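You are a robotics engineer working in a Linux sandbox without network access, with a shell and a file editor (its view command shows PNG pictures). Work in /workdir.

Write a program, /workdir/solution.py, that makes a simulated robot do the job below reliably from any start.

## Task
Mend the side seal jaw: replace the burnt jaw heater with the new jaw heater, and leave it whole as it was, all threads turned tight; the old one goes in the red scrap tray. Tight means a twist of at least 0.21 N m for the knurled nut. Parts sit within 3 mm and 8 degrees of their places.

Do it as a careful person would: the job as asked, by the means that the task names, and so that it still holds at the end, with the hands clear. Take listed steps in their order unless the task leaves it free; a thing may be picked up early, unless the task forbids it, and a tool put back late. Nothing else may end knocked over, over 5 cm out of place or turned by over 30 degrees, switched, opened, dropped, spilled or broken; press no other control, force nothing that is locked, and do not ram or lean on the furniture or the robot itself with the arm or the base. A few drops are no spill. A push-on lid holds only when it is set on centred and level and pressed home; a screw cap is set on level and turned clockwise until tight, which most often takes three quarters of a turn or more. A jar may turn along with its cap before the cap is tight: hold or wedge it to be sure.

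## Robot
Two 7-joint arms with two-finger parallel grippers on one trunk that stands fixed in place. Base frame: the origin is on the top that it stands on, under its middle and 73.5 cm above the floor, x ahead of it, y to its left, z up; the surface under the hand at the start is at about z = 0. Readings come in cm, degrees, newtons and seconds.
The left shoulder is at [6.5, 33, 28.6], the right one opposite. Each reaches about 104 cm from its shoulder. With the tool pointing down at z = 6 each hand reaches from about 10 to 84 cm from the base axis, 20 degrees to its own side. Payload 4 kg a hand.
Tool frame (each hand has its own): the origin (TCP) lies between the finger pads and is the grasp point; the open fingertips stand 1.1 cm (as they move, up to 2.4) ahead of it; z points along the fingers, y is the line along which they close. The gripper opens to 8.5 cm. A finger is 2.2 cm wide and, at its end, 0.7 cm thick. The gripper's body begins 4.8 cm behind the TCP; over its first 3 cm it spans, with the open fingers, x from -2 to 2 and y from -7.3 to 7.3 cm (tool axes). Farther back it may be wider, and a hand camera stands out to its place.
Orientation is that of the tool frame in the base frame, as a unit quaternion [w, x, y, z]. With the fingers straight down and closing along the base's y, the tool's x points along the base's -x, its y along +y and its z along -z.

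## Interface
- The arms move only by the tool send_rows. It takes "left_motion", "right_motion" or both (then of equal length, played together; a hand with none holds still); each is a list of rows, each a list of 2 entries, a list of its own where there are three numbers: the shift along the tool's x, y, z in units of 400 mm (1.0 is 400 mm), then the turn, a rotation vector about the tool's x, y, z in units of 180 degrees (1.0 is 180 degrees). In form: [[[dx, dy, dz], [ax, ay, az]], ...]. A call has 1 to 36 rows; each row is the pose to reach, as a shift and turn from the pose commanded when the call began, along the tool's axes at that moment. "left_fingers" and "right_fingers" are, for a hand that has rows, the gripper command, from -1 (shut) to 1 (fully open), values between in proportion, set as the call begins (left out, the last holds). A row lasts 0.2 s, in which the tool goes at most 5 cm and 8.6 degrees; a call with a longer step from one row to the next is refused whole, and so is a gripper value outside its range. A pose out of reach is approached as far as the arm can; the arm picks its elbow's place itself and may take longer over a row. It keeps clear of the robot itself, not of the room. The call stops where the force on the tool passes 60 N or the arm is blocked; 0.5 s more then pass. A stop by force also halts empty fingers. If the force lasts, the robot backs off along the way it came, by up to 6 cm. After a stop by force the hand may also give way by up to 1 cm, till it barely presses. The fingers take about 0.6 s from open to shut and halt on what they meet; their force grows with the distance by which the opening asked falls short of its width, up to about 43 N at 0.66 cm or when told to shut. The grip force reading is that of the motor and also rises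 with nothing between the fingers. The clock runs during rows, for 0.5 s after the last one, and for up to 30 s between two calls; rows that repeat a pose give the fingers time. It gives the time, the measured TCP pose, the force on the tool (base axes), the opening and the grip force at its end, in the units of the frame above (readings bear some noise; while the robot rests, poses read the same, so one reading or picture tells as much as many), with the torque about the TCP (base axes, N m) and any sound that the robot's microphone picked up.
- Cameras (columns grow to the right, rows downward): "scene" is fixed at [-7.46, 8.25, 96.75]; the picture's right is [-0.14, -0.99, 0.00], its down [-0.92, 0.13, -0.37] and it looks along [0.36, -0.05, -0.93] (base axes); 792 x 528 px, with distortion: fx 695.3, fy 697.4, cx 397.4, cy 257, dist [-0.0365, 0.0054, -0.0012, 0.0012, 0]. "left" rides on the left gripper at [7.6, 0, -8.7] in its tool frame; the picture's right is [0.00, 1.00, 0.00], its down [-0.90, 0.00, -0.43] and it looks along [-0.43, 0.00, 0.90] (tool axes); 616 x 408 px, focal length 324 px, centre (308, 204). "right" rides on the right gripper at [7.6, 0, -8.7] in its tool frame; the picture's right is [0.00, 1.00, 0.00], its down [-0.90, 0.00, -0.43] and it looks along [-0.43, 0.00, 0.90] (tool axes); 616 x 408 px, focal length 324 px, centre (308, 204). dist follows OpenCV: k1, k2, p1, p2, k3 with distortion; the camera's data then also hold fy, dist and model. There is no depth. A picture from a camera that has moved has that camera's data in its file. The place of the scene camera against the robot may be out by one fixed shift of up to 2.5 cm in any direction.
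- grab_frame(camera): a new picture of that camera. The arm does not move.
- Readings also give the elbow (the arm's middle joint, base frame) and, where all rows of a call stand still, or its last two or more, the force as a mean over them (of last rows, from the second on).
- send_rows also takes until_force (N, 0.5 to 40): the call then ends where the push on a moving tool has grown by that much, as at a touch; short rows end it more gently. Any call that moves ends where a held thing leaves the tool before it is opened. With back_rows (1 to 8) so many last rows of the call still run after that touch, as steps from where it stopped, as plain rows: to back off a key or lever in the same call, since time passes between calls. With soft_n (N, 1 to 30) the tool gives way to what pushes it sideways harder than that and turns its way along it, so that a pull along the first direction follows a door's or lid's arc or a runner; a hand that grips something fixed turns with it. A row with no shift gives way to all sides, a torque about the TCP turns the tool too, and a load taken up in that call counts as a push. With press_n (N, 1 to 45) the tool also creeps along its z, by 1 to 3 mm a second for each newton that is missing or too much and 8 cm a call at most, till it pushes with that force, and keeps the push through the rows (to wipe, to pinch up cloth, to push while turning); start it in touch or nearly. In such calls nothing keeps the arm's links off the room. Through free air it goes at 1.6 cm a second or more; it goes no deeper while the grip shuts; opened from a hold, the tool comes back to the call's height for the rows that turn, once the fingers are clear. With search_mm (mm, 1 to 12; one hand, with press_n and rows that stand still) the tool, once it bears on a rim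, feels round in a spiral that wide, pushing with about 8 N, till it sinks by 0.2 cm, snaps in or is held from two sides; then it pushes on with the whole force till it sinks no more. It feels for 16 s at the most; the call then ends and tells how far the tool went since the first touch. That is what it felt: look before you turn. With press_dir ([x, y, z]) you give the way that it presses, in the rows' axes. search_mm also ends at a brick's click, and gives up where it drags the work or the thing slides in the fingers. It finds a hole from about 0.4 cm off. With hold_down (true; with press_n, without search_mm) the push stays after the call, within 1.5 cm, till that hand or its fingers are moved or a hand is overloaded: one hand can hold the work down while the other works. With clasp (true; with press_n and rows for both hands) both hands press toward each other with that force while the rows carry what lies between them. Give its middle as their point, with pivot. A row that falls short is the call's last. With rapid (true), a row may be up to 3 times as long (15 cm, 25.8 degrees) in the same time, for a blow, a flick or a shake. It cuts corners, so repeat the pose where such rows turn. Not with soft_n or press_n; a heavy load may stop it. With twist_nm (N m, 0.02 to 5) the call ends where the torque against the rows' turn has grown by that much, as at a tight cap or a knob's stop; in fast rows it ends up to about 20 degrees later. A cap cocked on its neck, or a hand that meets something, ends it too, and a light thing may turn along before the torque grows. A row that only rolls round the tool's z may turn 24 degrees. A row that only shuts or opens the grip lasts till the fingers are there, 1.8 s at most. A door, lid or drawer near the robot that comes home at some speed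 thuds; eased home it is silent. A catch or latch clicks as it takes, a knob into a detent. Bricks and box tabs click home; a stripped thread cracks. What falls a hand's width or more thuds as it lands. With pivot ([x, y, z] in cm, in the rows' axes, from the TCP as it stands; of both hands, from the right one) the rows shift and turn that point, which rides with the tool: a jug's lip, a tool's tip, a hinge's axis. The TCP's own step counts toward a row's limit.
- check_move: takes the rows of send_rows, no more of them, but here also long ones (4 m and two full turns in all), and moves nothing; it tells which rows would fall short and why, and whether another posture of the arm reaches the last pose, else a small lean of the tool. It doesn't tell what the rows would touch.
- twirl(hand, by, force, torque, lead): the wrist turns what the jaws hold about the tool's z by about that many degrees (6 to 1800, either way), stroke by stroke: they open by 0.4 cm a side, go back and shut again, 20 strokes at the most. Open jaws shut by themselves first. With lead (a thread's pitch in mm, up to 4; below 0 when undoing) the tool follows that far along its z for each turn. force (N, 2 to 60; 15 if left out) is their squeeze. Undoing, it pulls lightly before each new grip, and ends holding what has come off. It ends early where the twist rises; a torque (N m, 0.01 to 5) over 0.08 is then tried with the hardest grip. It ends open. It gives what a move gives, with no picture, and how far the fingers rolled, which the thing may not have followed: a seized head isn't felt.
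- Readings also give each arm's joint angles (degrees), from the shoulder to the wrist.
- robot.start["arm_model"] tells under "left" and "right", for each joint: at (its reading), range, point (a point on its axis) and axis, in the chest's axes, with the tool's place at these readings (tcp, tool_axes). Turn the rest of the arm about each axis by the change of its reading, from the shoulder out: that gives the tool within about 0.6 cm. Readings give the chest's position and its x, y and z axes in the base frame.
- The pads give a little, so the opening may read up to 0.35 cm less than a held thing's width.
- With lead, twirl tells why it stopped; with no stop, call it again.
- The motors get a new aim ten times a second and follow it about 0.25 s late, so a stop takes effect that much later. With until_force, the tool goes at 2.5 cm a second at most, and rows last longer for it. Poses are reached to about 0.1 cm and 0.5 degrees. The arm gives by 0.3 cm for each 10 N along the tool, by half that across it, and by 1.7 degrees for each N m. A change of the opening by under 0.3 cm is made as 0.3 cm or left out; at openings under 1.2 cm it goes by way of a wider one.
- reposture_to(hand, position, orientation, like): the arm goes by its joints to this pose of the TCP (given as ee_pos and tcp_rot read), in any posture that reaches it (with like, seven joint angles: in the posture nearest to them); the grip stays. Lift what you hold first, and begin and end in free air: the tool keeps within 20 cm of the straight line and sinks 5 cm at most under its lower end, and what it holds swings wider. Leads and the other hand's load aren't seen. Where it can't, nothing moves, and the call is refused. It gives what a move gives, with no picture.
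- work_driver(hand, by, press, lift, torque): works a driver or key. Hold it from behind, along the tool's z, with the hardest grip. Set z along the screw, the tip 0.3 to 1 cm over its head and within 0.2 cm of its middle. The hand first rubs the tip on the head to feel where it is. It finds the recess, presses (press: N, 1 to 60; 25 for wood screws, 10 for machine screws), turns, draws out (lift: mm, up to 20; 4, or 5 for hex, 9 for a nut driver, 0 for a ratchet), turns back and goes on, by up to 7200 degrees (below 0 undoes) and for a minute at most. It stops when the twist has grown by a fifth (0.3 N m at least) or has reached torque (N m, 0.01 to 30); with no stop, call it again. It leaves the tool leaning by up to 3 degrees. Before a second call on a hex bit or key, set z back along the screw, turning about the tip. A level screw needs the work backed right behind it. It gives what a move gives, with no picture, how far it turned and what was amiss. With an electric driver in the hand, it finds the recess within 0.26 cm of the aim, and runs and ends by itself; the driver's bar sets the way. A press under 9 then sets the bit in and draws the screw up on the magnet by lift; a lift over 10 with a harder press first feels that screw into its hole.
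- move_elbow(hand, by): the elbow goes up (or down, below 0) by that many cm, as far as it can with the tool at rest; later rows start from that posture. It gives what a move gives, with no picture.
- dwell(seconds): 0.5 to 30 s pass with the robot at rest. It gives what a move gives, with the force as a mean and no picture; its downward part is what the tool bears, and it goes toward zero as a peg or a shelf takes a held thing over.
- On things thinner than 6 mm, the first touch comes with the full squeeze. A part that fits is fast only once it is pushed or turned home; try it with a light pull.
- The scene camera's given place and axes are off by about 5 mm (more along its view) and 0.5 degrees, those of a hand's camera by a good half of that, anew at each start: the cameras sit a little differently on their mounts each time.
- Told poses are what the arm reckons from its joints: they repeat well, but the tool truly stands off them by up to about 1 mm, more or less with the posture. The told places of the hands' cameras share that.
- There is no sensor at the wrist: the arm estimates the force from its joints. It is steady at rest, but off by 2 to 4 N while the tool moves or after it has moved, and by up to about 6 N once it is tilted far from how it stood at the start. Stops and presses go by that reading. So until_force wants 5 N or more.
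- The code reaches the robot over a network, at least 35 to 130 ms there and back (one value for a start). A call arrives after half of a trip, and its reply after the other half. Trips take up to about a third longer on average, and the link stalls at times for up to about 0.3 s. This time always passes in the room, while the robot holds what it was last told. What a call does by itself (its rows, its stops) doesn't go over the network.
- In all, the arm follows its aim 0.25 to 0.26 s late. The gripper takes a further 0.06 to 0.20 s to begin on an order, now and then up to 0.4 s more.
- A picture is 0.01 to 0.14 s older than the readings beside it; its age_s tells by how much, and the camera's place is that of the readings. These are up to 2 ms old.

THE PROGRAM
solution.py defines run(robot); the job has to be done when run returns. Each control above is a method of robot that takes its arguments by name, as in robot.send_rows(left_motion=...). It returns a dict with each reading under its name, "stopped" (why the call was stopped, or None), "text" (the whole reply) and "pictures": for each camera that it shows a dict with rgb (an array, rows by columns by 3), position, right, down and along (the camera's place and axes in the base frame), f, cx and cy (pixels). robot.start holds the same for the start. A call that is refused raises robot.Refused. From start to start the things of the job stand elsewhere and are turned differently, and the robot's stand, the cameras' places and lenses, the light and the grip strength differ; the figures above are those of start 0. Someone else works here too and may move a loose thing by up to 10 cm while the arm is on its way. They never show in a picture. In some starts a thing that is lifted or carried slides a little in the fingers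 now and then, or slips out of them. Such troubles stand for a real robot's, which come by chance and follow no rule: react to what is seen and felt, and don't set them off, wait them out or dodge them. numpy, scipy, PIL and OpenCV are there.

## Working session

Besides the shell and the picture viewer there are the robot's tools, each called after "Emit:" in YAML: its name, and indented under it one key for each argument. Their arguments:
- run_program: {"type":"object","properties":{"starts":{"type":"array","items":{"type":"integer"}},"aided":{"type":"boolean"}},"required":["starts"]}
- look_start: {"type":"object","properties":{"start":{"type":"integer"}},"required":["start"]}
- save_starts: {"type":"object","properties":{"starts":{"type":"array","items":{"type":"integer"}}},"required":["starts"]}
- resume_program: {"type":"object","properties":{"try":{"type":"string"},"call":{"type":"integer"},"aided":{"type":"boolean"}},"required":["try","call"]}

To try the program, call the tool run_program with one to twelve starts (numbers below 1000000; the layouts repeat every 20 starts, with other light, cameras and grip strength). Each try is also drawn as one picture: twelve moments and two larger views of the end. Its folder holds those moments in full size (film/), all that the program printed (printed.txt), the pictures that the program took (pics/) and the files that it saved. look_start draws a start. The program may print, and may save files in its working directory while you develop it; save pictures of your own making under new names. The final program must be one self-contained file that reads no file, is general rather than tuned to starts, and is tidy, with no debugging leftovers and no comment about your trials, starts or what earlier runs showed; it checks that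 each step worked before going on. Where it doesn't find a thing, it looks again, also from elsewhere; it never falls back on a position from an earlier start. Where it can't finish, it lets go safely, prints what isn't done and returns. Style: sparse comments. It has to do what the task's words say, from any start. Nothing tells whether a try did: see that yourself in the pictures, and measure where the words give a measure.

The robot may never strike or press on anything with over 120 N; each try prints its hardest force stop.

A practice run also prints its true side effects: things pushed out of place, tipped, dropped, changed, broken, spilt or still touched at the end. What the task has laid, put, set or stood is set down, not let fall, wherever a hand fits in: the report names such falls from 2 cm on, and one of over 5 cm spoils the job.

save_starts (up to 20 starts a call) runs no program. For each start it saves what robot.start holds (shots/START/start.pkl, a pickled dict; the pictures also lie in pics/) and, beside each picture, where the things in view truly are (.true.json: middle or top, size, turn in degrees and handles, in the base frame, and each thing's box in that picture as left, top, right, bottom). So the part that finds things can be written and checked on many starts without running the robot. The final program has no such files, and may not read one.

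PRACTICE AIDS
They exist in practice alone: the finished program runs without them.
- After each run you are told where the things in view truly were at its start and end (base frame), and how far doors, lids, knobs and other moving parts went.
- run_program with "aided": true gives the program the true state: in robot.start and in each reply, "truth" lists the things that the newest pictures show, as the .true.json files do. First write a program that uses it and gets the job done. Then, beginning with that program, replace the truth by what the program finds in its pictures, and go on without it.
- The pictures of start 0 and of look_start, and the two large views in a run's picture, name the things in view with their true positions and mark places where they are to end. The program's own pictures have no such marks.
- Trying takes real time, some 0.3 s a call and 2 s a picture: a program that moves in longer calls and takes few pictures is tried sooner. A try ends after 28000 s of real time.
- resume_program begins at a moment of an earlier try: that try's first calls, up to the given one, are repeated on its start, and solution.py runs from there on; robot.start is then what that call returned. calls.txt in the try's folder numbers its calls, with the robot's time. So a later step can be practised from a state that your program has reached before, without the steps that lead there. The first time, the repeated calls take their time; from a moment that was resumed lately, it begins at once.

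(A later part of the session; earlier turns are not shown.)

```bash
cd /workdir && sed -n 1,270p src/f_job.py
```

```text
# ---------------------------------------------------------------- moving and looking

class Worker:
    """Moves one arm at a time over the bench and keeps track of the things on it. The first arm is the main one."""

    def __init__(self, robot, bases, parts):
        self.link, self.bases, self.bench = Link(robot), bases, Bench(bases + parts)
        self.arms = [Arm(self.link, 'left'), Arm(self.link, 'right')]

    @property
    def held(self):
        return next(iter(self.bench.parts_on(self.arm)), None)

    def lose(self, part):
        part.seat, part.base, part.level, part.lost, part.fell = part.pose, None, False, True, True

    def check(self, stop, expected=False):
        """Raises if what was held has gone, or if the move was stopped when it should not have been."""
        part = self.held
        if part and ('left the tool' in (stop or '') or self.arm.gap < 0.8):
            self.lose(part)
            raise Failed(f'the {part.name} slipped out of the fingers')
        if stop and not expected:
            raise Failed(stop)
        return stop

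    def moving_points(self, gap=None):
        points = hand_points(max(self.arm.gap, gap or 0))
        return np.vstack([points, self.held.seat.apply(self.bench.model(self.held).points[::3])]) if self.held else points

    def travel(self, goal, gap=None):
        """Goes to a pose in free air, no higher than the things on the way require."""
        arm, gap = self.arm, None if self.held else gap
        if apart(goal.p, arm.pose.p) > 0.8 or arm.pose.angle_to(goal) > 5:
            if arm.wound_up:
                self.unwind()
            start, route, points, heights = arm.pose, arm.route(goal), self.moving_points(gap), np.maximum(self.bench.heights(2.5), 1.5)
            z = maximum_filter1d([self.bench.lowest(heights, points, pose) + 2 for pose in route], 3)
            z = np.maximum(z, min(start.p[2], goal.p[2]) if self.held else [pose.p[2] for pose in route])
            z = np.minimum(np.maximum.accumulate(z), np.maximum.accumulate(z[::-1])[::-1])
            route = [Pose(at_height(pose.p, height), pose.R) for pose, height in zip(route, z)]
            if z[0] > start.p[2] + 0.3:
                self.check(arm.follow([start.raised(z[0] - start.p[2])], 1.2 if self.held else 2.5))
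            self.pass_through(route[1:] + [goal] * bool(z[-1] <= goal.p[2]), gap)
        for tolerance in (0.12, 0.2, 0.4):
            opened = gap is None or abs(arm.gap - gap) < 0.35
            if np.linalg.norm(arm.pose.p - goal.p) < tolerance and arm.pose.angle_to(goal) < 5 * tolerance and opened:
                break
            self.check(arm.follow([arm.pose] * (not opened) + [goal], 2, gap))
        if np.linalg.norm(arm.pose.p - goal.p) > 0.6 or arm.pose.angle_to(goal) > 3:
            arm.missed.append(goal)
            self.unwind()
            raise Failed('the arm fell short')

    def pass_through(self, poses, gap):
        """The elbow sags while the tool leans, so then it is lifted every few steps."""
        if all(pose.R[2, 2] < -0.95 for pose in poses):
            return self.check(self.arm.follow(poses, gap=gap))
        for k in range(0, len(poses), 5):
            self.check(self.arm.follow(poses[k:k + 5], gap=gap))
            self.arm.lift_elbow()

    def unwind(self):
        """Brings the arm back to its plain posture, high over the bench."""
        arm = self.arm
        self.check(arm.follow([arm.pose.raised(max(0, 38 - arm.pose.p[2]))], 1.5))
        for p in [arm.pose.p] + arm.stations():
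            with contextlib.suppress(Failed):
                arm.repose(self.viewpoint(at_height(p, 40), [arm.easy_yaw(p)]))
                break
        self.check(None)

    def touch(self, goal, step=0.2, force=6):
        """Goes on slowly; tells whether something was met on the way."""
        return bool(self.check(self.arm.follow([goal], step, until_force=force), expected=True))

    def lower_onto(self, tool):
        """Lowers the held part till it bears, as it should at this pose. The force reading drifts, so an early stop has to come twice."""
        for _ in range(3):
            before, met = self.arm.pose.p[2], self.touch(tool.raised(-0.9))
            if not met or not tool.p[2] + 0.5 < self.arm.pose.p[2] < before - 0.3:
                break
        return met and self.arm.pose.p[2] < tool.p[2] + 1.2

    def stand_by(self):
        p = at_height(self.arm.shoulder + 34 * heading(self.arm.sign * 40), 36)
        self.travel(down(p, self.arm.easy_yaw(p)))

    def use(self, arm):
        if arm is not self.arm and not self.held:
            self.stand_by()
            self.arm = arm
            if not arm.used:
                arm.used = True
                self.calibrate()

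    def look(self, pressing=False):
        """Takes a picture, and notes where a held part now sits in the fingers."""
        view, part = self.arm.view(), self.held
        if part:
            self.measure_hold(part, view.despite(self.bench.known()), not pressing)
            view.hide(part.shape, part.pose)
        self.bench.absorb(view)
        return view

    def measure_hold(self, part, view, may_swing):
        tool, model = self.arm.pose, self.bench.model(part)
        slid = [Pose(part.seat.p + z * UP, part.seat.R) for z in (0, -0.4, 0.4, 0.8, 1.2)]
        pose, score = best_fit(model, [tool * grip for grip in slid], [view], SLIDING, axes=tool.R)
        if may_swing and view.support(model, pose) < 0.7:
            swung = [tool * Pose(R=turn('y', a)) * grip for a in (0, 7, -7, 15, -15) for grip in slid[::2]]
            other, better = best_fit(model, swung, [view], SWINGING, axes=tool.R)
            if better > max(score + 0.08, 0.4):
                pose, score = other, better
        flipped = False
        if isinstance(part, Nut):
            # the hub's rim is faint, so the pose that has it on top gets a head start
            other, better = best_fit(model, [tool * grip * Pose(R=turn('x', 180)) for grip in slid], [view], SLIDING, axes=tool.R)
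            flipped = better > max(score + 0.03 - 0.07 * pose.R[2, 2], 0.45)
            note(f'flip {flipped} {better - score:.2f}', part, other, better)  #dbg
            pose = other if flipped else pose
        note('hold', part, pose, score, view, model)  #dbg
        if view.support(model, pose) > 0.3:
            grip = tool.inverse() * pose
            part.seat = Pose(grip.p * [1, 0, 1], grip.R)
        if flipped:
            raise Failed(f'the {part.name} is the other way up')

    def viewpoint(self, p, yaws):
        """A pose within reach at or near p, clear of everything below."""
        heights, points, p, options = self.bench.heights(1.5), self.moving_points(8.5), kept_off(p, 0, 13), []
        inward = heading(bearing(self.arm.shoulder - p)) * np.sign(apart(p, self.arm.shoulder) - 42)
        for back, (rank, yaw) in itertools.product((0, 3, 6, 10, 15, 22, 30, 40), enumerate(yaws)):
            tool = down(kept_off(p + back * inward, 0, 13), yaw)
            rise = max(0, self.bench.lowest(heights, points, tool) + 1.5 - p[2])
            tool = tool.raised(rise)
            options.append((back + rise + 2 * rank + 20 * max(0, 1.5 - self.arm.margin(tool)), tool))
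        return min(options, key=lambda option: option[0])[1]

    def look_at(self, thing):
        pose, easy = thing.pose, self.arm.easy_yaw(thing.pose.p)
        axis = pose.R[:, 2 if thing.round else 0]
        if abs(axis[2]) > 0.7:
            yaws = easy + np.array([0, 45, -45, 90, -90, 135, -135])
        else:
            yaws = easy + wrap(bearing(axis) - easy, 180) + np.array([0, 0, 180])
        p = at_height(pose.p, 2 * pose.p[2] + 8 if isinstance(thing, Part) else 20)
        if self.held:
            p += 5 * heading(yaws[0] + 90) + 3 * UP
        self.travel(self.viewpoint(p, yaws), 5.5)
        return self.look()

    def look_round(self, p, swings=(-100, 0, 100)):
        """Pictures of what lies under p from several sides."""
        views, easy = [], self.arm.easy_yaw(p)
        for swing in swings[::1 if wrap(yaw_pitch(self.arm.pose)[0] - self.arm.easy_yaw(self.arm.pose.p)) < 0 else -1]:
            self.travel(self.viewpoint(p, [easy + swing]), 8.5)
            views.append(self.look())
        return views

    def calibrate(self):
        """Finds how the camera sits on the hand from pictures of a known thing."""
        arm = self.arm
        thing = max(self.bases, key=lambda base: min(arm.ease(at_height(base.pose.p, 21)), 2))
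        model, views = self.bench.model(thing), self.look_round(at_height(thing.pose.p, 29), [0])
        if not self.sight(thing, views[0]):
            self.locate(thing)
        views += self.look_round(at_height(thing.pose.p, 21), (-70, 0, 70))
        for x, y in itertools.product((0, 0.5, -0.5), repeat=2):
            for view in views:
                view.camera = view.told
            pose = fit(model, thing.seat.nudged([x, y, 0, 0, 0, 0]), views, ON_TABLE, (10, 8, 6, 4, 3, 2, 2), mount_freedom=(0.4,) * 3 + (0.5,) * 3)
            note('calibrate', thing, pose, min(rating(model, pose, [view]) for view in views), views[-1], model)  #dbg
            if min(rating(model, pose, [view]) for view in views) > 0.55:
                thing.seat, arm.mount = pose, views[0].told.inverse() * views[0].camera
                return
        raise Failed(f'the pictures of the {thing.name} do not agree')

    def guesses(self, thing, views, centre, radius, step, any_side=False):
        """Rough poses for a thing around a centre, turned by up to a quarter turn from how it last lay."""
        places, found = self.bench.places(thing, centre, radius, step), []
        for R in [turn('z', bearing(thing.seat.R[:, 0])) @ rest for rest in thing.rests] if any_side else [thing.seat.R]:
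            yaws = np.zeros(1) if thing.round and abs(R[2, 2]) > 0.9 else np.arange(-90, 90, 7.5)
            found += sweep(self.bench.model(thing), thing.resting(R), views, places, yaws, step)
        seats = [base.pose * seat for base, seat in thing.seats()] if any_side else []
        return found + [pose for pose in seats if apart(pose.p, centre) < radius]

    def sight(self, thing, view):
        """Finds a thing that lies level near where it was; tells whether it did."""
        model, views = self.bench.model(thing), [view.despite(self.bench.known(thing))]
        pose, score = best_fit(model, [thing.seat * flat([0, 0, 0], yaw) for yaw in thing.turns], views, ON_TABLE)
        if score < 0.68 or apart(pose.p, thing.seat.p) > 0.6:
            pose, score = best_fit(model, [pose] + self.guesses(thing, views, thing.seat.p, 13, 0.5), views, ON_TABLE, 1.2)
        note('sight', thing, pose, score, views[0], model)  #dbg
        if score > 0.48:
            thing.seat = pose
        return score > 0.48

    def examine(self, part):
        """Finds from three sides how a part lies after a fall; tells whether it did."""
        model, known = self.bench.model(part), self.bench.known(part)
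        views = [view.despite(known) for view in self.look_round(part.seat.p + 12 * UP)]
        pose, score = best_fit(model, [part.seat] + self.guesses(part, views, part.seat.p, 4, 0.3, True), views, ON_TABLE, 0.6)
        note('examine', part, pose, score, views[-1], model)  #dbg
        for base, seat in part.seats():
            if score > 0.4 and np.linalg.norm((base.pose * seat).p - pose.p) < 0.4 and pose.R[2, 2] > 0.9:
                part.base, part.seat, part.level, part.lost = base, seat, True, False
                return True
        leaning, better = leaning_fit(model, pose, views)
        note('leaning', part, leaning, better, views[-1], model)  #dbg
        level = better < score + 0.1
        if not level:
            pose, score = leaning, better
        seen = sorted(view.evidence(model, pose)[0] for view in views)[-2]
        note(f'seen {seen:.0f} {self.bench.fits_in(part, pose)}', part, pose, score)  #dbg
        if score * ramp(seen, 0, 18) < (0.42 if level else 0.55) or not self.bench.fits_in(part, pose):
            return False
        part.seat, part.level, part.lost = pose, level, False
        return True

    def shows(self, part, view):
        """Whether a picture from close by shows the part where it should be; corrects the place a little."""
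        whole = part.base or part
        model, view = self.bench.model(whole), view.despite(self.bench.known(whole))
        pose, score = best_fit(model, [whole.seat], [view], (0.3, 0.3, 0.001, 0.01, 0.01, 1.5), 0.5 * (whole is part))
        support = view.support(model, pose, self.bench.prisms_of(part))
        note(f'shows {part.name} {support:.2f}', whole, pose, score, view, model)  #dbg
        if support < 0.35 or apart(pose.p, whole.seat.p) > 0.9:
            return False
        whole.seat = pose
        return True

    def locate(self, base):
        """Looks at the jaw, the holder or the tray till it stands where it was expected; returns the last picture."""
        for _ in range(4):
            before, view = base.seat, self.look_at(base)
            if not self.sight(base, view):
                self.search(base)
            elif apart(base.seat.p, before.p) < 1.5 and base.seat.angle_to(before) < 15:
                return view
        raise Failed(f'the {base.name} does not stay put')

    def find(self, part):
        """Makes sure where a part is."""
        if part.base is None and not part.lost:
            before = part.seat
            unmoved = part.level and self.sight(part, self.look_at(part)) and apart(part.seat.p, before.p) < 1
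            if not unmoved and not self.examine(part):
                part.seat, part.lost = before, True
        if part.lost:
            self.search(part)
        if part.base is not None:
            self.locate(part.base)

    def use_for(self, p):
        self.use(max(self.arms, key=lambda arm: min(arm.ease(p), 1 + (arm is self.arms[0]))))

    def search(self, thing):
        """Looks for a thing around its last place, then all over the bench."""
        last, model, tried = thing.seat, self.bench.model(thing), []
        spots = [at_height(base.pose.p, 26) for base in self.bases] + [p for arm in self.arms for p in arm.stations()]
        spots = [at_height(last.p, 24)] + sorted((p for p in spots if apart(p, last.p) > 8), key=lambda p: apart(p, last.p))
        for index, p in enumerate(spots):
            with contextlib.suppress(Failed):
                self.use_for(p)
                thing.seat = last
                views = [view.despite(self.bench.known(thing)) for view in self.look_round(p)]
                found = [best_fit(model, [guess], views, ON_TABLE) for guess in self.guesses(thing, views, p, 35, 0.5, True)]
                looks = 0
```

```bash
cd /workdir && sed -n 270,500p src/f_job.py
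```

```text
                looks = 0
                for pose, score in sorted(found, key=lambda entry: -entry[1]):
                    worth = score > (0.22 if apart(pose.p, last.p) < 12 else 0.4 if index < 4 else 0.3)
                    if not worth or looks == 2 or any(apart(pose.p, other) < 2.5 for other in tried):
                        continue
                    note('candidate', thing, pose, score, views[-1], model)  #dbg
                    tried.append(pose.p)
                    self.use_for(pose.p + 8 * UP)
                    thing.seat, looks = pose, looks + 1
                    if self.examine(thing) if isinstance(thing, Part) else self.sight(thing, self.look_at(thing)):
                        return
        thing.seat = last
        raise Failed(f'the {thing.name} is nowhere to be seen')


# ---------------------------------------------------------------- handling

class Handler(Worker):
    """Takes parts, turns them over and puts them down. A move is a tool pose, an opening and the pitch to let go with."""

    def width(self, part, grip):
        q = grip.apply(self.bench.model(part).points)
        q = q[(np.abs(q[:, 0]) < 1.1) & (np.abs(q[:, 2] - 0.5) < 1.85)]
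        return float(np.ptp(q[:, 1])) if len(q) else 0.

    def bottom(self, part, pose):
        return float(pose.apply(self.bench.model(part).points)[:, 2].min())

    def grasps(self, arm, part, pose, pitch, holds, offsets):
        """Tool poses that close across the part's axis, the easiest first."""
        axis, easy = pose.R[:, part.axis], arm.easy_yaw(pose.p)
        if part.round and abs(axis[2]) > 0.97:
            yaws = easy + np.array(sorted(range(-150, 151, 15), key=abs))
        else:
            along = axis if part.round or abs(axis[2]) < 0.7 else pose.R[:, 2]
            yaws = easy + wrap(bearing(along) - easy, 180) + np.array([0, 180])
        floor, tips = self.bottom(part, pose) + 0.2, hand_points(2)
        for hold, offset, yaw in itertools.product(holds, offsets, yaws):
            tool = down(pose.p + hold * axis, yaw, pitch).nudged([offset, 0, 0.5 * abs(np.sin(np.radians(pitch))) - 1.75, 0, 0, 0])
            yield tool.raised(max(0, floor - tool.apply(tips)[:, 2].min()))

    def workable(self, arm, tool, gap, heights, margin):
        return (min(arm.margin(tool), arm.margin(tool.raised(8)) + 0.5) > margin
                and self.bench.lowest(heights, np.vstack([hand_points(gap), arm.forearm(tool)]), tool) < tool.p[2] + 0.02)

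    def moves(self, arm, part, pose, heights, pitches, holds, margin=0.7, cramped=True):
        """Workable moves, if need be off centre or shallow; a change of pitch has to help the part upright."""
        for lift, (pitch, release) in itertools.product((0, 0.5, 1) if cramped else [0], pitches):
            for tool in self.grasps(arm, part, pose, pitch, holds, (0, 0.4, -0.4, 0.7, -0.7) if cramped else [0]):
                after = down(tool.p, yaw_pitch(tool)[0], release) * tool.inverse() * pose
                if pitch != release and (part.turns_needed(after) >= part.turns_needed(pose) or after.p[2] > tool.p[2]):
                    continue
                width, tool = self.width(part, tool.inverse() * pose), tool.raised(lift)
                if width < 1 or lift and self.width(part, tool.raised(0.7).inverse() * pose) < width - 0.1:
                    continue
                for gap in (width + 2.2, width + 1.2):
                    if gap < 8.5 and self.workable(arm, tool, gap, heights, margin):
                        yield tool, gap, release
                        break

    def onward_moves(self, arm, part, pose, heights, **limits):
        """The moves that come next: the usual ones for an upright part, else those that turn it over."""
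        if part.turns_needed(pose) == 0:
            return self.moves(arm, part, pose, heights, [(0, 0)], part.holds[:1], **limits)
        holds = part.holds[:1] if part.round else part.holds[1:]
        return self.moves(arm, part, pose, heights, [(-55, 35), (35, -55), (-62, 28), (28, -62)], holds, **limits)

    def plain_moves(self, arm, part, pose, heights, **limits):
        return self.moves(arm, part, pose, heights, [(pitch, pitch) for pitch in (0, -30, 25, -55)], part.holds, **limits)

    def choose(self, part, moves):
        """The first move, or a later one if the part has been missed before."""
        moves = list(itertools.islice(moves, part.tries // 2 + 1))
        return moves[-1] if moves else None

    def approach(self, part, tool, gap):
        """Brings the open fingers round a part and makes sure that it is there; on every other try the grip alone tells."""
        part.tries += 1
        self.travel(tool.raised(3.5), gap)
        if self.touch(tool, 0.5, 10):
            part.level = part.base is not None
            raise Failed(f'the fingers met something above the {part.name}')
        before = part.pose.p
        if not self.shows(part, self.look()) and part.tries % 2:
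            raise Failed(f'the {part.name} is not between the fingers')
        tool = Pose(tool.p + part.pose.p - before, tool.R)
        if np.linalg.norm(tool.p - self.arm.pose.p) > 0.15:
            self.check(self.arm.follow([tool]))

    def close_on(self, part):
        """Grips a part, which the fingers turn square to themselves."""
        opening, grips = self.arm.gap, []
        self.arm.fingers(0)
        loose = self.arm.pose.inverse() * part.pose
        for across in sorted((loose.R[:, k] for k in range(3) if k != part.axis), key=lambda v: -abs(v[1])):
            square = Rot.align_vectors([[0, np.sign(across[1]) or 1, 0]], [across])[0].as_matrix()
            grips += [Pose(loose.p * [1, 0, 1], square @ loose.R)] * bool(abs(across[1]) > 0.35 or not grips)
        for grip in grips:
            if abs(self.arm.gap - self.width(part, grip) + 0.05) < 0.45 < self.arm.gap:
                part.base, part.seat, part.tries = self.arm, grip, 0
                return
        self.arm.fingers(max(opening, self.arm.gap + 1))
        self.check(self.arm.follow([self.arm.pose.raised(4)], 1.2))
        self.lose(part)
        raise Failed(f'the fingers did not close on the {part.name}')

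    def let_go(self, part, base=None, seat=None):
        self.arm.fingers(self.arm.gap + (1.1 if base and part.round else 1.8))
        part.base, part.seat, part.fell = base, seat or part.pose, False

    def free_spot(self, part, pitch):
        """A tool pose nearby that sets the held part on bare table, where the main arm can go on with it."""
        arm, main, start, room = self.arm, self.arms[0], self.arm.pose, self.bench.room()
        points, yaw = self.bench.model(part).points[::4], yaw_pitch(start)[0]
        bottom = self.bottom(part, down([0, 0, 0], 0, pitch) * part.seat)
        spots = disc(start.p, 70, 1.5)
        spots = spots[(self.bench.at(room, spots) > 3) & np.all([np.abs(apart(spots, a.shoulder) - 45) < 20 for a in (arm, main)], 0)]
        spots = spots[np.argsort(apart(spots, start.p))][:700]
        for clear, margin in ((3, 2.5), (1.5, 1)):
            heights = self.bench.heights(margin)
            for spot, swing in itertools.product(spots, (0, 30, -30, 60, -60, 90, -90, 120, -120, 150, -150, 180)):
                tool = down(at_height(spot, -bottom), yaw + swing, pitch)
                tool.p[:2] -= (tool.R @ part.seat.p)[:2]
                pose = tool * part.seat
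                if (self.bench.at(room, pose.apply(points)).min() > clear and self.workable(arm, tool.raised(1), arm.gap + 2, heights, margin)
                        and next(self.onward_moves(main, part, pose, heights, margin=margin, cramped=False), None)):
                    return tool
        raise Failed(f'there is no room for the {part.name}')

    def put_down(self, part, pitch=None):
        """Sets the held part on the table, with the pitch nearest to the given one that has its axis level or upright."""
        def squared(pitch):
            return pitch + wrap(bearing(part.seat.R[::-2, part.axis]) - pitch, 90)
        pitch = squared(yaw_pitch(self.arm.pose)[1] if pitch is None else pitch)
        tool = self.free_spot(part, pitch)
        self.travel(tool.raised(3))
        self.look()
        tool = down(tool.p, yaw_pitch(tool)[0], squared(pitch))
        tool = tool.raised(-self.bottom(part, tool * part.seat))
        if tool.angle_to(self.arm.pose) > 2:
            self.check(self.arm.follow([tool.raised(2.5)]))
        if not self.lower_onto(tool):
            self.bench.bare[apart(self.bench.cells, part.pose.p) < 4] = 0
            raise Failed(f'the {part.name} did not meet the table')
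        self.let_go(part)
        part.level = abs(pitch) < 20 and part.seat.R[2, 2] > 0.99
        if part.level:
            part.seat = flat(at_height(part.seat.p, part.resting(np.eye(3)).p[2]), bearing(part.seat.R[:, 0]))

    def improve(self, part, turn_over=True):
        """One move toward upright, in the open and within the main arm's reach for a part that lies awkwardly."""
        for slack, arm in itertools.product((0.5, 0), self.arms):
            heights = self.bench.heights(slack, part)
            moves = self.plain_moves(arm, part, part.pose, heights)
            if turn_over and part.level and part.turns_needed(part.pose):
                moves = itertools.chain(self.onward_moves(arm, part, part.pose, heights), moves)
            move = self.choose(part, moves)
            if move:
                self.use(arm)
                self.approach(part, *move[:2])
                self.close_on(part)
                return self.put_down(part, move[2])
        part.level = False
        self.drag(part)

    def drags(self, part):
        """Arms, tool poses and shifts that draw a part over free ground to where it can be gripped."""
        pose, points = part.pose, part.pose.apply(self.bench.model(part).points)
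        ground, near, roomy = (self.bench.heights(slack, part) for slack in (0, 0.5, 1))
        for cramped, length, angle in itertools.product((False, True), (3, 4, 6, 9, 12), range(0, 360, 15)):
            path = [d * heading(bearing(part.jaw.pose.R[:, 0]) + angle) for d in np.arange(length + 1)]
            if max(self.bench.at(ground, points + shift).max() for shift in path[2:]) > points[:, 2].min() + 0.4:
                continue
            end = Pose(pose.p + path[-1], pose.R)
            if not any(next(self.plain_moves(arm, part, end, near if cramped else roomy, cramped=cramped), None) for arm in self.arms):
                continue
            for arm, pitch, swing in itertools.product(self.arms, (0, -20, 20), sorted(range(-150, 151, 15), key=abs)):
                tool = down(pose.p, arm.easy_yaw(pose.p) + swing, pitch).nudged([0, 0, -finger_reach(0), 0, 0, 0]).raised(0.6)
                if all(self.workable(arm, Pose(tool.p + shift, tool.R), 0, near, 0.7) for shift in path):
                    yield arm, tool, path[-1]
                    break

    def drag(self, part):
        """Draws a part that the fingers cannot get round into the open, with the fingertips on its top."""
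        move = self.choose(part, self.drags(part))
        part.tries += 1
        if not move:
            raise Failed(f'the fingers cannot get at the {part.name}')
        arm, tool, shift = move
        self.use(arm)
        self.travel(tool.raised(6), 0)
        self.touch(tool.raised(-1.8), 0.3)
        self.check(arm.follow([Pose(arm.pose.p + shift, tool.R)], 0.4, press_n=7, press_dir=(-arm.pose.R[2]).tolist()), expected=True)
        self.check(arm.follow([arm.pose.raised(4)], 1))
        part.seat = Pose(part.seat.p + shift * 0.8, part.seat.R)

    def seating_pose(self, part, yaw):
        """The tool pose that has the held part in its berth on the jaw; for a round part the yaw is free."""
        pose, grip = part.jaw.pose * part.berth, part.seat.inverse()
        return pose * flat([0, 0, 0], (yaw - yaw_pitch(pose * grip)[0]) * part.round) * grip

    def hover(self, base, where):
        """Takes the held part to a pose that depends on where a thing stands, and makes sure that it still stands there."""
        for _ in range(3):
            self.travel(where())
            before = base.seat
            if not self.sight(base, self.look()):
                self.locate(base)
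            elif apart(base.seat.p, before.p) < 0.6:
                return
        raise Failed(f'the {base.name} does not stay put')

    def insert(self, part, yaw):
        """Lowers the held part into its berth, feeling for the way in."""
        def above():
            return part.pose.p[2] - part.berth.p[2]
        for _ in range(3):
            self.hover(part.jaw, lambda: self.seating_pose(part, yaw).raised(part.entry + 2))
            self.travel(self.seating_pose(part, yaw).raised(part.entry + 1))
            for feel in (False, True):
                if feel and above() > 0:
                    self.check(self.arm.send([STILL] * 5, press_n=8, search_mm=5, press_dir=(-self.arm.pose.R[2]).tolist()), expected=True)
                met = self.touch(self.arm.pose.raised(-max(above(), 0) - 0.7))
                self.look(pressing=True)
                note(f'insert {feel} {met} {above():.2f}', part, part.pose)  #dbg
                if met and abs(above()) < 0.35:
                    return self.let_go(part, part.jaw, part.berth)
            self.check(self.arm.follow([self.arm.pose.raised(max(0, part.entry + 2 - above()))], 1))
        raise Failed(f'the {part.name} does not go in')
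```

```bash
cd /workdir && cat src/g_mend.py; cat build.py
```

```text
# ---------------------------------------------------------------- the job

class Mender(Handler):
    def __init__(self, robot):
        upright, over, sides = np.eye(3), turn('x', 180), (turn('x', 90), turn('x', -90))
        lying = (upright, turn('y', 90), turn('y', -90))
        self.jaw, self.holder, self.tray = Thing('jaw', JAW, JAW_SOLID), Thing('heater holder', HOLDER), Thing('scrap tray', TRAY, TRAY_WALLS)
        self.nuts = [Nut(f'{which} nut', NUT, 2, (0,), (upright, over, *sides), self.jaw, Pose([x, 0, 13.7]), 0.9)
                     for which, x in (('first', STUD), ('second', -STUD))]
        self.guard = Part('heat guard', GUARD, 0, (0, 3.5, -3.5), (upright, over, *sides), self.jaw, Pose([0, 0, 11.5]), 1.8)
        self.bar = Part('terminal bar', BAR, 0, (0, 3.5, -3.5), (upright, *sides), self.jaw, Pose([0, 0, 11.8]), 3.4)
        self.burnt, self.sound, self.new = (Part(name, heater_shape('steel', 'white'), 2, (2.65, 0, -2.5), lying, self.jaw, Pose([x, 0, 7.2]), 6.1)
                                            for name, x in (('burnt heater', BORE), ('sound heater', -BORE), ('new heater', 0)))
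        self.new.base, self.new.seat = self.holder, Pose([SOCKETS[0], 0, 5])
        self.new.other_seats, self.holder.turns = [(self.holder, Pose([x, 0, 5])) for x in SOCKETS], (0, 180)
        super().__init__(robot, [self.jaw, self.holder, self.tray], [*self.nuts, self.guard, self.bar, self.burnt, self.sound, self.new])

    def overview(self):
        """Pictures of the bench from high up, by both hands."""
        waiting = [(self.arms[1], (45, -18, 38)), (self.arms[0], (42, 20, 38))] * 2
        while waiting:
            arm, p = waiting.pop(0)
            try:
                arm.follow([arm.pose.raised(max(0, 37 - arm.pose.p[2]))], gap=8.5)
                arm.repose(down(p, 180))
            except Failed:
                continue
            waiting = [entry for entry in waiting if entry[0] is not arm]
            yield arm.view()
        for arm in self.arms:
            for p, swing in itertools.product(arm.stations(), (0, 110, -110)):
                arm.follow(arm.route(down(p, arm.easy_yaw(p) + swing))[1:])
                yield arm.view()

    def survey(self):
        views, scores = [], dict.fromkeys(self.bases, 0.)
        for view in self.overview():
            views.append(view)
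            for thing in scores:
                model = self.bench.model(thing)
                guesses = sweep(model, Pose(), [view], disc([40, 0], 55, 0.8), np.arange(0, 360 if thing is self.holder else 180, 10.), 0.8)
                pose, score = best_fit(model, guesses, [view], ON_TABLE, 1.2)
                note('survey', thing, pose, score, view, model)  #dbg
                if score > scores[thing]:
                    thing.seat, scores[thing] = pose, score
            if len(views) > 1 and min(scores.values()) > (0.66 if len(views) < 8 else 0.55):
                break
        if min(scores.values()) < 0.5:
            raise GiveUp(f'the {min(scores, key=scores.get).name} is nowhere to be seen')
        for view in views:
            self.bench.absorb(view)
        spots = [self.jaw.pose.apply(np.array([s * x, 0, z])) for s in (1, -1) for x, z in ((STUD, 15), (STUD, 22), (BORE, 11.6))]
        self.arms.sort(key=lambda arm: -min(3, *map(arm.ease, spots)))
        self.arm = self.arms[1]
        self.stand_by()
        self.arm.used = True

    def best_yaw(self, part, yaws, rolls=(0,)):
        """The easiest of the yaws at which the hand has room over the part's home."""
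        def worth(yaw):
            return min(2, *(self.arm.margin(down(p, yaw + roll)) for roll in rolls)) - abs(wrap(yaw - self.arm.easy_yaw(p))) / 200
        p = (self.jaw.pose * part.home).p + (part.holds[0] + 1.75) * UP
        return max(yaws, key=worth)

    def along_jaw(self, part):
        return self.best_yaw(part, bearing(self.jaw.pose.R[:, 0]) + np.array([0, 180]))

    def wound_back(self, nut, deg):
        """The yaw from which the wrist can roll a stroke."""
        return self.best_yaw(nut, range(0, 360, 10), range(-75, 76, 15)) + deg / 2

    def final_moves(self, part):
        """The moves by which the main arm takes a part off the jaw, or from elsewhere to where it belongs."""
        main, heights = self.arms[0], self.bench.heights(0.5, part)
        if part.base is self.jaw:
            nut = part in self.nuts
            tool = down(part.pose.p + (part.holds[0] + 1.75) * UP, self.wound_back(part, -150) if nut else self.along_jaw(part))
            return [(tool, self.width(part, tool.inverse() * part.pose) + (1.1 if nut else 2))]
        if part is self.burnt:
            return self.plain_moves(main, part, part.pose, heights)
        if part.turns_needed(part.pose) or not part.level:
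            return []
        moves = self.onward_moves(main, part, part.pose, heights * (part.base is None))
        carry = self.jaw.pose * part.home * part.pose.inverse()
        return moves if part.round else sorted(moves, key=lambda move: -min(main.margin(carry * move[0]), 2))

    def take(self, part):
        """Gets a part into the main hand, after putting it right if it lies awkwardly."""
        if self.held is part and self.arm is self.arms[0] and (part is self.burnt or part.seat.R[2, 2] < -0.95):
            return
        if self.held:
            self.put_down(self.held)
        for _ in range(6):
            self.find(part)
            if part.base is self.jaw:
                self.use(self.arms[0])
            move = self.choose(part, self.final_moves(part))
            if move:
                self.use(self.arms[0])
                self.approach(part, *move[:2])
                return self.unscrew(part) if part in self.nuts and part.base is self.jaw else self.close_on(part)
            self.improve(part, part is not self.burnt)
        raise Failed(f'the {part.name} stays awkward')

    def stroke(self, nut, deg, grip):
        way = int(np.sign(deg))
        self.check(self.arm.roll(deg, way * nut.THREAD / nut.STROKES, grip))
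        nut.engaged += way
        nut.seat = nut.berth
        self.check(self.arm.roll(-deg, gap=3.8))

    def unscrew(self, nut):
        for _ in range(5):
            while nut.engaged > 0:
                self.stroke(nut, -150, 2.1)
            self.check(self.arm.roll(-75, gap=2.1))
            self.close_on(nut)
            gripping = self.arm.pose
            if not self.touch(gripping.raised(1), 0.25, 8):
                return
            self.arm.follow([gripping])
            self.let_go(nut, self.jaw, nut.berth)
            self.check(self.arm.roll(75))
            nut.engaged = 2
        raise Failed(f'the {nut.name} does not come off')

    def take_off(self, part):
        for _ in range(4):
            if part.base is not None:
                self.take(part)
                self.put_down(part)
            self.find(part)
            if part.base is None and part.pose.p[2] < 6:
                return self.use(self.arms[0])
            if part.base is None:
                self.improve(part)
        raise Failed(f'the {part.name} is not out of the way')

    def tell_heaters_apart(self):
        view = self.locate(self.jaw)
        ring = corners(rod(1.1, 3.64, 3.64)[0])
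        light = [np.median(sample(view.light, view.pixels(part.pose.apply(ring))[None])) for part in (self.burnt, self.sound)]
        note(f'heads {light}', self.jaw, self.jaw.pose)  #dbg
        if min(light) > 0.75 * max(light):
            raise Failed('the heaters look alike')
        if light[0] > light[1]:
            self.burnt.home, self.sound.home = self.sound.home, self.burnt.home
        self.burnt.seat, self.sound.seat, self.new.home = self.burnt.home, self.sound.home, self.burnt.home
        self.burnt.shape = heater_shape('dark', 'dark')
        self.bench.models.clear()

    def in_tray(self, part):
        return part.base is None and (np.abs(self.tray.pose.inverse().apply(part.pose.p)) < [7.5, 5, 3.5]).all()

    def tray_pose(self, part):
        """The tool pose that brings the held heater lowest into the tray, with its tip toward one end."""
        options, heights, points = [], self.bench.heights(0.5), self.moving_points(3.4)
        for yaw, pitch in itertools.product(bearing(self.tray.pose.R[:, 0]) + np.array([0, 180]), (0, -30, 30, -45)):
            tool = down([0, 0, 0], yaw, pitch)
            tip, axis = (tool * part.seat).apply(-4.3 * UP), (tool * part.seat).R[:, 2]
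            tool.p = self.tray.pose.p - tip - 3.8 * heading(bearing(axis))
            tool.p[2] = self.bench.lowest(heights, points, tool)
            if axis[2] < 0.9:
                options.append(((tool * part.seat).p[2] + 10 * max(0, 1.5 - self.arm.margin(tool)), tool))
        return min(options, key=lambda option: option[0])[1]

    def scrap(self, part):
        for _ in range(4):
            if part.base is None:
                self.find(part)
            again = part.fell and part.tries < 3 and any(self.plain_moves(self.arms[0], part, part.pose, self.bench.heights(0, part)))
            if self.in_tray(part) and not again:
                return self.use(self.arms[0])
            self.take(part)
            self.hover(self.tray, lambda: self.viewpoint(self.tray.pose.p + 18 * UP, [yaw_pitch(self.tray_pose(part))[0]]))
            tool = self.tray_pose(part)
            self.travel(tool.raised(2))
            self.lower_onto(tool)
            self.let_go(part)
            rest = part.resting(turn('z', bearing(part.seat.R[:, 2])) @ turn('y', 90))
            part.seat, part.level = Pose(at_height(self.tray.pose.p, 0.4) + rest.p, rest.R), False
            self.check(self.arm.follow([self.arm.pose.raised(7)], 1.5))
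        raise Failed(f'the {part.name} is not in the tray')

    def install(self, part):
        if part.lost:
            self.find(part)
        if part.base is not self.jaw or part.jammed:
            self.take(part)
            part.jammed = False
            self.insert(part, self.wound_back(part, 142) if part in self.nuts else self.along_jaw(part))
        self.use(self.arms[0])
        if part in self.nuts:
            self.tighten(part)
        excess = self.height_on_jaw(part) - part.home.p[2]
        note(f'height {excess:.2f}', self.jaw, self.jaw.pose)  #dbg
        if abs(excess) > 0.35:
            part.seat, part.jammed = part.home.raised(excess), True
            raise Failed(f'the {part.name} is not down in its place')

    def height_on_jaw(self, part):
        """Measures how high a part sits on the jaw; takes it for lost if it is not there."""
        view, model = self.locate(self.jaw), self.bench.model(part)
        poses = [fit(model, part.pose.raised(z), [view], (0.03, 0.03, 0.5, 0.01, 0.01, 0.5), (5, 3, 2)) for z in (0, 0.6, 1.2)]
        best = max(poses, key=lambda pose: view.support(model, pose) - 0.15 * abs(pose.p[2] - part.home.p[2]))
        note(f'heights {[(round(view.support(model, pose), 2), round(pose.p[2], 2)) for pose in poses]}', self.jaw, self.jaw.pose)  #dbg
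        if view.support(model, best) < 0.2:
            self.lose(part)
            raise Failed(f'the {part.name} is not on the jaw')
        return best.p[2]

    def tighten(self, nut):
        for _ in range(3):
            self.locate(self.jaw)
            self.approach(nut, down(nut.pose.p + 1.75 * UP, self.wound_back(nut, 142)), 3.8)
            while nut.engaged < nut.STROKES:
                self.stroke(nut, 142, 2.5)
            stop = self.link.call('twirl', hand=self.arm.side, by=720, force=25, torque=0.4, lead=1)['stopped'] or ''
            if 'rose' in stop or 'too hard' in stop:
                return
        nut.jammed = True
        raise Failed(f'the {nut.name} does not get tight')

    def withdraw(self):
        """Puts down what is held and lifts the hand clear."""
        self.link.max_clock, self.link.max_calls = self.link.state['clock'] + 300, self.link.calls + 100
            if self.held:
                self.put_down(self.held)
            if self.held:
                self.touch(Pose(at_height(self.arm.pose.p, 2), self.arm.pose.R), 0.5)
                self.let_go(self.held)
            self.arm.follow([self.arm.pose.raised(max(0, 33 - self.arm.pose.p[2]))], 2)

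    def steps(self):
        steps = [('find the jaw, the heater holder and the tray', self.survey), ('measure the jaw', self.calibrate)]
        steps += [(f'take off the {part.name}', functools.partial(self.take_off, part)) for part in (*self.nuts, self.guard, self.bar)]
        steps += [('pick out the burnt heater', self.tell_heaters_apart), ('scrap the burnt heater', functools.partial(self.scrap, self.burnt))]
        return steps + [(f'fit the {part.name}', functools.partial(self.install, part)) for part in (self.new, self.bar, self.guard, *self.nuts)]

    def persist(self, step):
        for _ in range(8):
            try:
                return step()
            except Failed as why:
                print(f'{why}; trying again')
                oops(self, why)  #dbg
        raise GiveUp('it fails again and again')


def run(robot):
    mender = Mender(robot)
    todo = mender.steps()
    todo = begin(mender, todo)  #dbg
    try:
        while todo:
            mark(mender, todo)  #dbg
            mender.persist(todo[0][1])
            todo.pop(0)
        print('The heater is replaced and both nuts are tight.')
    except Exception as why:
        print(f'Stopped: {why}. Not done: ' + '; '.join(name for name, _ in todo) + '.')
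        oops(mender, why)  #dbg
    mender.withdraw()


"""build.py final | dev [state.pkl] [extra.py] [NAME=value ...]"""
import sys, glob, base64, re
src = ''.join(open(f).read() for f in sorted(glob.glob('/workdir/src/[a-y]_*.py')))
if sys.argv[1] == 'final':
    src = ''.join(l for l in src.splitlines(True) if not l.rstrip().endswith('#dbg'))
else:
    src += open('/workdir/src/z_debug.py').read()
    for a in sys.argv[2:]:
        if a.endswith('.pkl'): src += f"RESUME = '{base64.b64encode(open(a, 'rb').read()).decode()}'\nRESUME_CALL = {re.findall(r'state_([0-9]+)', a)[0]}\n"
        elif a.endswith('.py'): src += open(a).read()
        else: src += a + '\n'
compile(src, 'solution.py', 'exec'); open('/workdir/solution.py', 'w').write(src); print(len(src.splitlines()), 'lines')
```

```bash
cd /workdir && cat src/a_geometry.py src/b_shapes.py
```

```text
"""Replaces the burnt heater of the side seal jaw.

Everything is found by fitting models of the parts to the hand cameras' pictures. Lengths are in cm, angles in degrees.
"""
import contextlib
import copy
import functools
import itertools

import cv2
import numpy as np
from scipy.ndimage import maximum_filter1d
from scipy.spatial.transform import Rotation as Rot

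UP = np.array([0., 0., 1.])
STILL = [[0., 0., 0.], [0., 0., 0.]]


class Failed(Exception):
    """A step did not work; the step above it may try again."""


class GiveUp(Exception):
    """The job cannot be finished."""


# ---------------------------------------------------------------- geometry

def wrap(deg, period=360.):
    return (deg + period / 2) % period - period / 2


def ramp(x, a, b):
    return np.clip((x - a) / (b - a), 0, 1)


def turn(axis, deg):
    return Rot.from_euler(axis, deg, degrees=True).as_matrix()


def heading(deg):
    return np.array([np.cos(np.radians(deg)), np.sin(np.radians(deg)), 0.])


def bearing(v):
    return float(np.degrees(np.arctan2(v[1], v[0])))


def at_height(p, z):
    return np.array([p[0], p[1], z], float)


def apart(a, b):
    """Distance in plan."""
    return np.linalg.norm((np.asarray(a) - b)[..., :2], axis=-1)


def kept_off(p, centre, radius):
    return p + heading(bearing(p - centre)) * max(0, radius - apart(p, centre))


def disc(centre, radius, step):
    k = np.arange(-radius, radius + step / 2, step)
    grid = np.stack(np.meshgrid(k, k, [0.]), -1).reshape(-1, 3)
    return at_height(centre, 0) + grid[apart(grid, 0) <= radius]


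class Pose:
    def __init__(self, p=(0, 0, 0), R=np.eye(3)):
        self.p, self.R = np.array(p, float), np.array(R, float)

    def __mul__(self, other):
        return Pose(self.p + self.R @ other.p, self.R @ other.R)

    def inverse(self):
        return Pose(-self.R.T @ self.p, self.R.T)

    def apply(self, points):
        return points @ self.R.T + self.p

    def nudged(self, d):
        """Shifted and turned (in radians) along its own axes."""
        return self * Pose(d[:3], Rot.from_rotvec(d[3:]).as_matrix())

    def raised(self, z):
        return Pose(self.p + z * UP, self.R)

    def angle_to(self, other):
        return float(np.degrees(Rot.from_matrix(self.R.T @ other.R).magnitude()))


def flat(p, yaw):
    return Pose(p, turn('z', yaw))


def down(p, yaw, pitch=0.):
    """A tool pose: fingers down, camera looking toward yaw; a positive pitch swings the fingers that way."""
    return Pose(p, turn('z', yaw) @ turn('y', 180 - pitch))


def yaw_pitch(tool):
    yaw = bearing(tool.R[:, 1]) - 90
    return yaw, float(np.degrees(np.arctan2(tool.R[:, 2] @ heading(yaw), -tool.R[2, 2])))


# ---------------------------------------------------------------- shapes: lists of upright convex prisms (outline, bottom, top, tint)

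def block(length, width, z0, z1, tint=None, x=0., y=0.):
    return [(np.array([[1, 1], [-1, 1], [-1, -1], [1, -1]]) * [length / 2, width / 2] + [x, y], z0, z1, tint)]


def rod(diameter, z0, z1, tint=None, x=0.):
    a = np.linspace(0, 2 * np.pi, 28, endpoint=False)
    return [(np.stack([np.cos(a), np.sin(a)], 1) * diameter / 2 + [x, 0], z0, z1, tint)]


def rounded(length, width, z0, z1, tint, radius):
    a = np.radians([90 * k + d for k in range(4) for d in (0, 30, 60, 90)])
    centres = np.repeat(block(length - 2 * radius, width - 2 * radius, z0, z1)[0][0], 4, axis=0)
    return [(centres + radius * np.stack([np.cos(a), np.sin(a)], 1), z0, z1, tint)]


def holes(diameter, z0, z1, xs=(0,)):
    """The two mouths of holes that run from z0 up to z1."""
    return [prism for x in xs for prism in rod(diameter, z1, z1 + 0.005, 'hole', x) + rod(diameter, z0, z0 - 0.005, 'hole', x)]


def moved(shape, x, z):
    return [(outline + [x, 0], z0 + z, z1 + z, tint) for outline, z0, z1, tint in shape]


def corners(prism):
    outline, z0, z1, _ = prism
    return np.vstack([np.c_[outline, np.full(len(outline), z)] for z in (z0, z1)])


def heater_shape(shaft, head):
    return rod(1.2, -4.3, 1.8, shaft) + rod(1.59, 1.8, 3.64, head) + rod(0.39, 3.64, 4.33, shaft)


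STUD, BORE, SOCKETS = 4.59, 2.1, (-6.75, 2.25, 6.75)
NUT = rod(2.7, -0.37, 0.8, 'steel') + rod(1.62, -0.8, -0.37, 'steel') + holes(0.66, -0.8, 0.8)
BAR = block(11.36, 2.8, -0.8, 0.8, 'brown') + holes(0.73, -0.8, 0.8, (STUD, -STUD)) + holes(0.84, -0.8, 0.8, (BORE, -BORE))
GUARD = (block(12.4, 4.2, 1.14, 1.4, 'yellow') + holes(0.8, 1.14, 1.4, (STUD, -STUD))
         + block(12.4, 0.26, -1.4, 1.14, 'yellow', y=1.97) + block(12.4, 0.26, -1.4, 1.14, 'yellow', y=-1.97))
JAW = (block(15.86, 9.8, 0, 1.2, 'white') + block(11.2, 3.55, 1.2, 9, 'yellow') + rod(1.17, 9, 10.88, 'green')
       + [prism for x in (STUD, -STUD) for prism in rod(1.37, 9, 10.95, 'steel', x) + rod(0.54, 10.95, 14.3, 'steel', x)])
JAW_SOLID = block(16, 10, 0, 1.4) + JAW[1:]
HOLDER = block(18, 5, 0, 3.3, 'white') + holes(1.35, 0, 3.3, SOCKETS) + holes(0.75, 0, 3.3, (-2.25,))
TRAY = rounded(18.1, 12.6, 4.6, 5, 'red', 1.8) + rounded(16.2, 10.7, 5, 5.005, 'hole', 1) + rounded(17, 11.5, 0, 4.6, 'red', 1.3)
TRAY_WALLS = block(17, 11.5, 0, 0.4) + [prism for s in (1, -1) for thick, top in ((1.5, 3), (0.9, 5)) for prism in
                                        block(18.1, thick, 0, top, y=s * (12.6 - thick) / 2) + block(thick, 12.6, 0, top, x=s * (18.1 - thick) / 2)]


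def finger_reach(gap):
    return float(np.interp(gap, [2.8, 4.2, 6.4, 8.5], [2.38, 2.22, 1.8, 1.1]))


def hand_outline(gap):
    """What the hand covers in its own camera's picture."""
    tip, shape = finger_reach(gap), block(4, 15, -7, -5.3)
    for s in (1, -1):
        shape += block(2.3, 1.4, -6, tip + 0.1, y=s * (gap / 2 + 0.65)) + block(3, 2, -6, tip - 3.3, y=s * (gap / 2 + 1.1))
        shape += block(2.6, 6, -6, tip - 4, y=s * (gap / 2 + 3.3))
    return shape


def hand_points(gap):
    """Points all over the fingers, the gripper, its camera and the wrist, in the tool frame."""
    tip, side = finger_reach(gap), gap / 2
    boxes = [(-1.1, 1.1, side, side + 0.75, tip - 3.7, tip), (-1.1, 1.1, -side - 0.75, -side, tip - 3.7, tip),
             (-1.8, 1.8, -side - 3, side + 3, -4.8, tip - 3.7), (-2, 2, -7.3, 7.3, -10, -4.8),
             (4, 10.2, -2.6, 2.6, -12.5, -7.4), (-4, 4, -4, 4, -15, -7.8), (-4.7, 4.7, -4.7, 4.7, -34, -15)]
    grids = [np.meshgrid(*[np.linspace(a, b, int((b - a) / 2) + 2) for a, b in np.reshape(box, (3, 2))]) for box in boxes]
    return np.vstack([np.stack(grid, -1).reshape(-1, 3) for grid in grids])


class Model:
    """Points along the edges of a shape, each with the two faces that meet there."""

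    def __init__(self, shape):
        self.shape, self.planes, rows = shape, [], []
        for index, (outline, z0, z1, tint) in enumerate(shape):
            feet = np.c_[outline, np.zeros(len(outline))]
            sides = np.roll(feet, -1, 0) - feet
            normals = np.cross(sides, UP) / np.linalg.norm(sides, axis=1)[:, None]
            if tint != 'hole':
                self.planes.append((np.vstack([normals, UP, -UP]), np.r_[(normals * feet).sum(1), z1, -z0]))
            for k, (foot, side, normal) in enumerate(zip(feet, sides, normals)):
                if tint == 'hole':
                    edges = [(foot + z1 * UP, side, *[np.sign(z1 - z0) * UP] * 2)]
                else:
                    edges = [(foot + z1 * UP, side, normal, UP), (foot + z0 * UP, side, normal, -UP),
                             (foot + z0 * UP, (z1 - z0) * UP, normal, normals[k - 1])]
                for start, span, a, b in edges:
                    length = np.linalg.norm(span)
                    n = int(length / 0.3 + 0.987)
                    along = (np.arange(n)[:, None] + 0.5) / n
                    rows.append(np.c_[start + along * span, np.tile(np.r_[span / length, a, b, length / n, index], (n, 1))])
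        rows = np.vstack(rows)
        p, a, b = rows[:, :3], rows[:, 6:9] * 0.02, rows[:, 9:12] * 0.02
        flush = (self.contains(p + a - b) | self.contains(p - a + b)) & ~self.contains(p + a + b) & ((a * b).sum(1) < 1e-4)
        rows = rows[~flush]
        self.points, self.tangents, self.faces = rows[:, :3], rows[:, 3:6], (rows[:, 6:9], rows[:, 9:12])
        self.length, self.owner = rows[:, 12], rows[:, 13].astype(int)
        self.tints = np.array([prism[3] for prism in shape])[self.owner]
        self.crease = ((self.faces[0] * self.faces[1]).sum(1) < 0.7) | (self.tints == 'hole')

    def prisms(self, tint):
        return [prism for prism in self.shape if prism[3] == tint]

    def contains(self, points):
        return np.any([(points @ normals.T < offsets).all(1) for normals, offsets in self.planes], 0)

    def hides(self, points, eye):
        """Which of the points the shape hides from the eye; all in the shape's own frame."""
        hidden, rays = np.zeros(len(points), bool), eye - points
        for normals, offsets in self.planes:
            inside, rate = offsets - 0.03 - points @ normals.T, rays @ normals.T
            t = inside / np.where(np.abs(rate) < 1e-9, 1e-9, rate)
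            hidden |= np.where(rate < 0, t, 0).max(1) < np.where(rate < 0, 1, t).min(1)
        return hidden

    def in_sight(self, eye):
        a, b = (((eye - self.points) * face).sum(1) > 0 for face in self.faces)
        index = np.flatnonzero((a ^ b) | (a & b & self.crease))
        return index[~self.hides(self.points[index], eye)]

    def probes(self, eye, depth, count=120):
        """Pairs of points just inside and outside the edges that may form the outline, and their tints."""
        index = np.union1d(self.in_sight(eye), np.flatnonzero(self.crease))
        index = index[self.tints[index] != 'hole']
        length = np.cumsum(self.length[index])
        index = index[np.searchsorted(length, (np.arange(count) + 0.5) / count * length[-1])]
        out = self.faces[0][index] + self.faces[1][index]
        out *= depth / np.linalg.norm(out, axis=1)[:, None]
        return self.points[index] - out, self.points[index] + out, self.tints[index]
```

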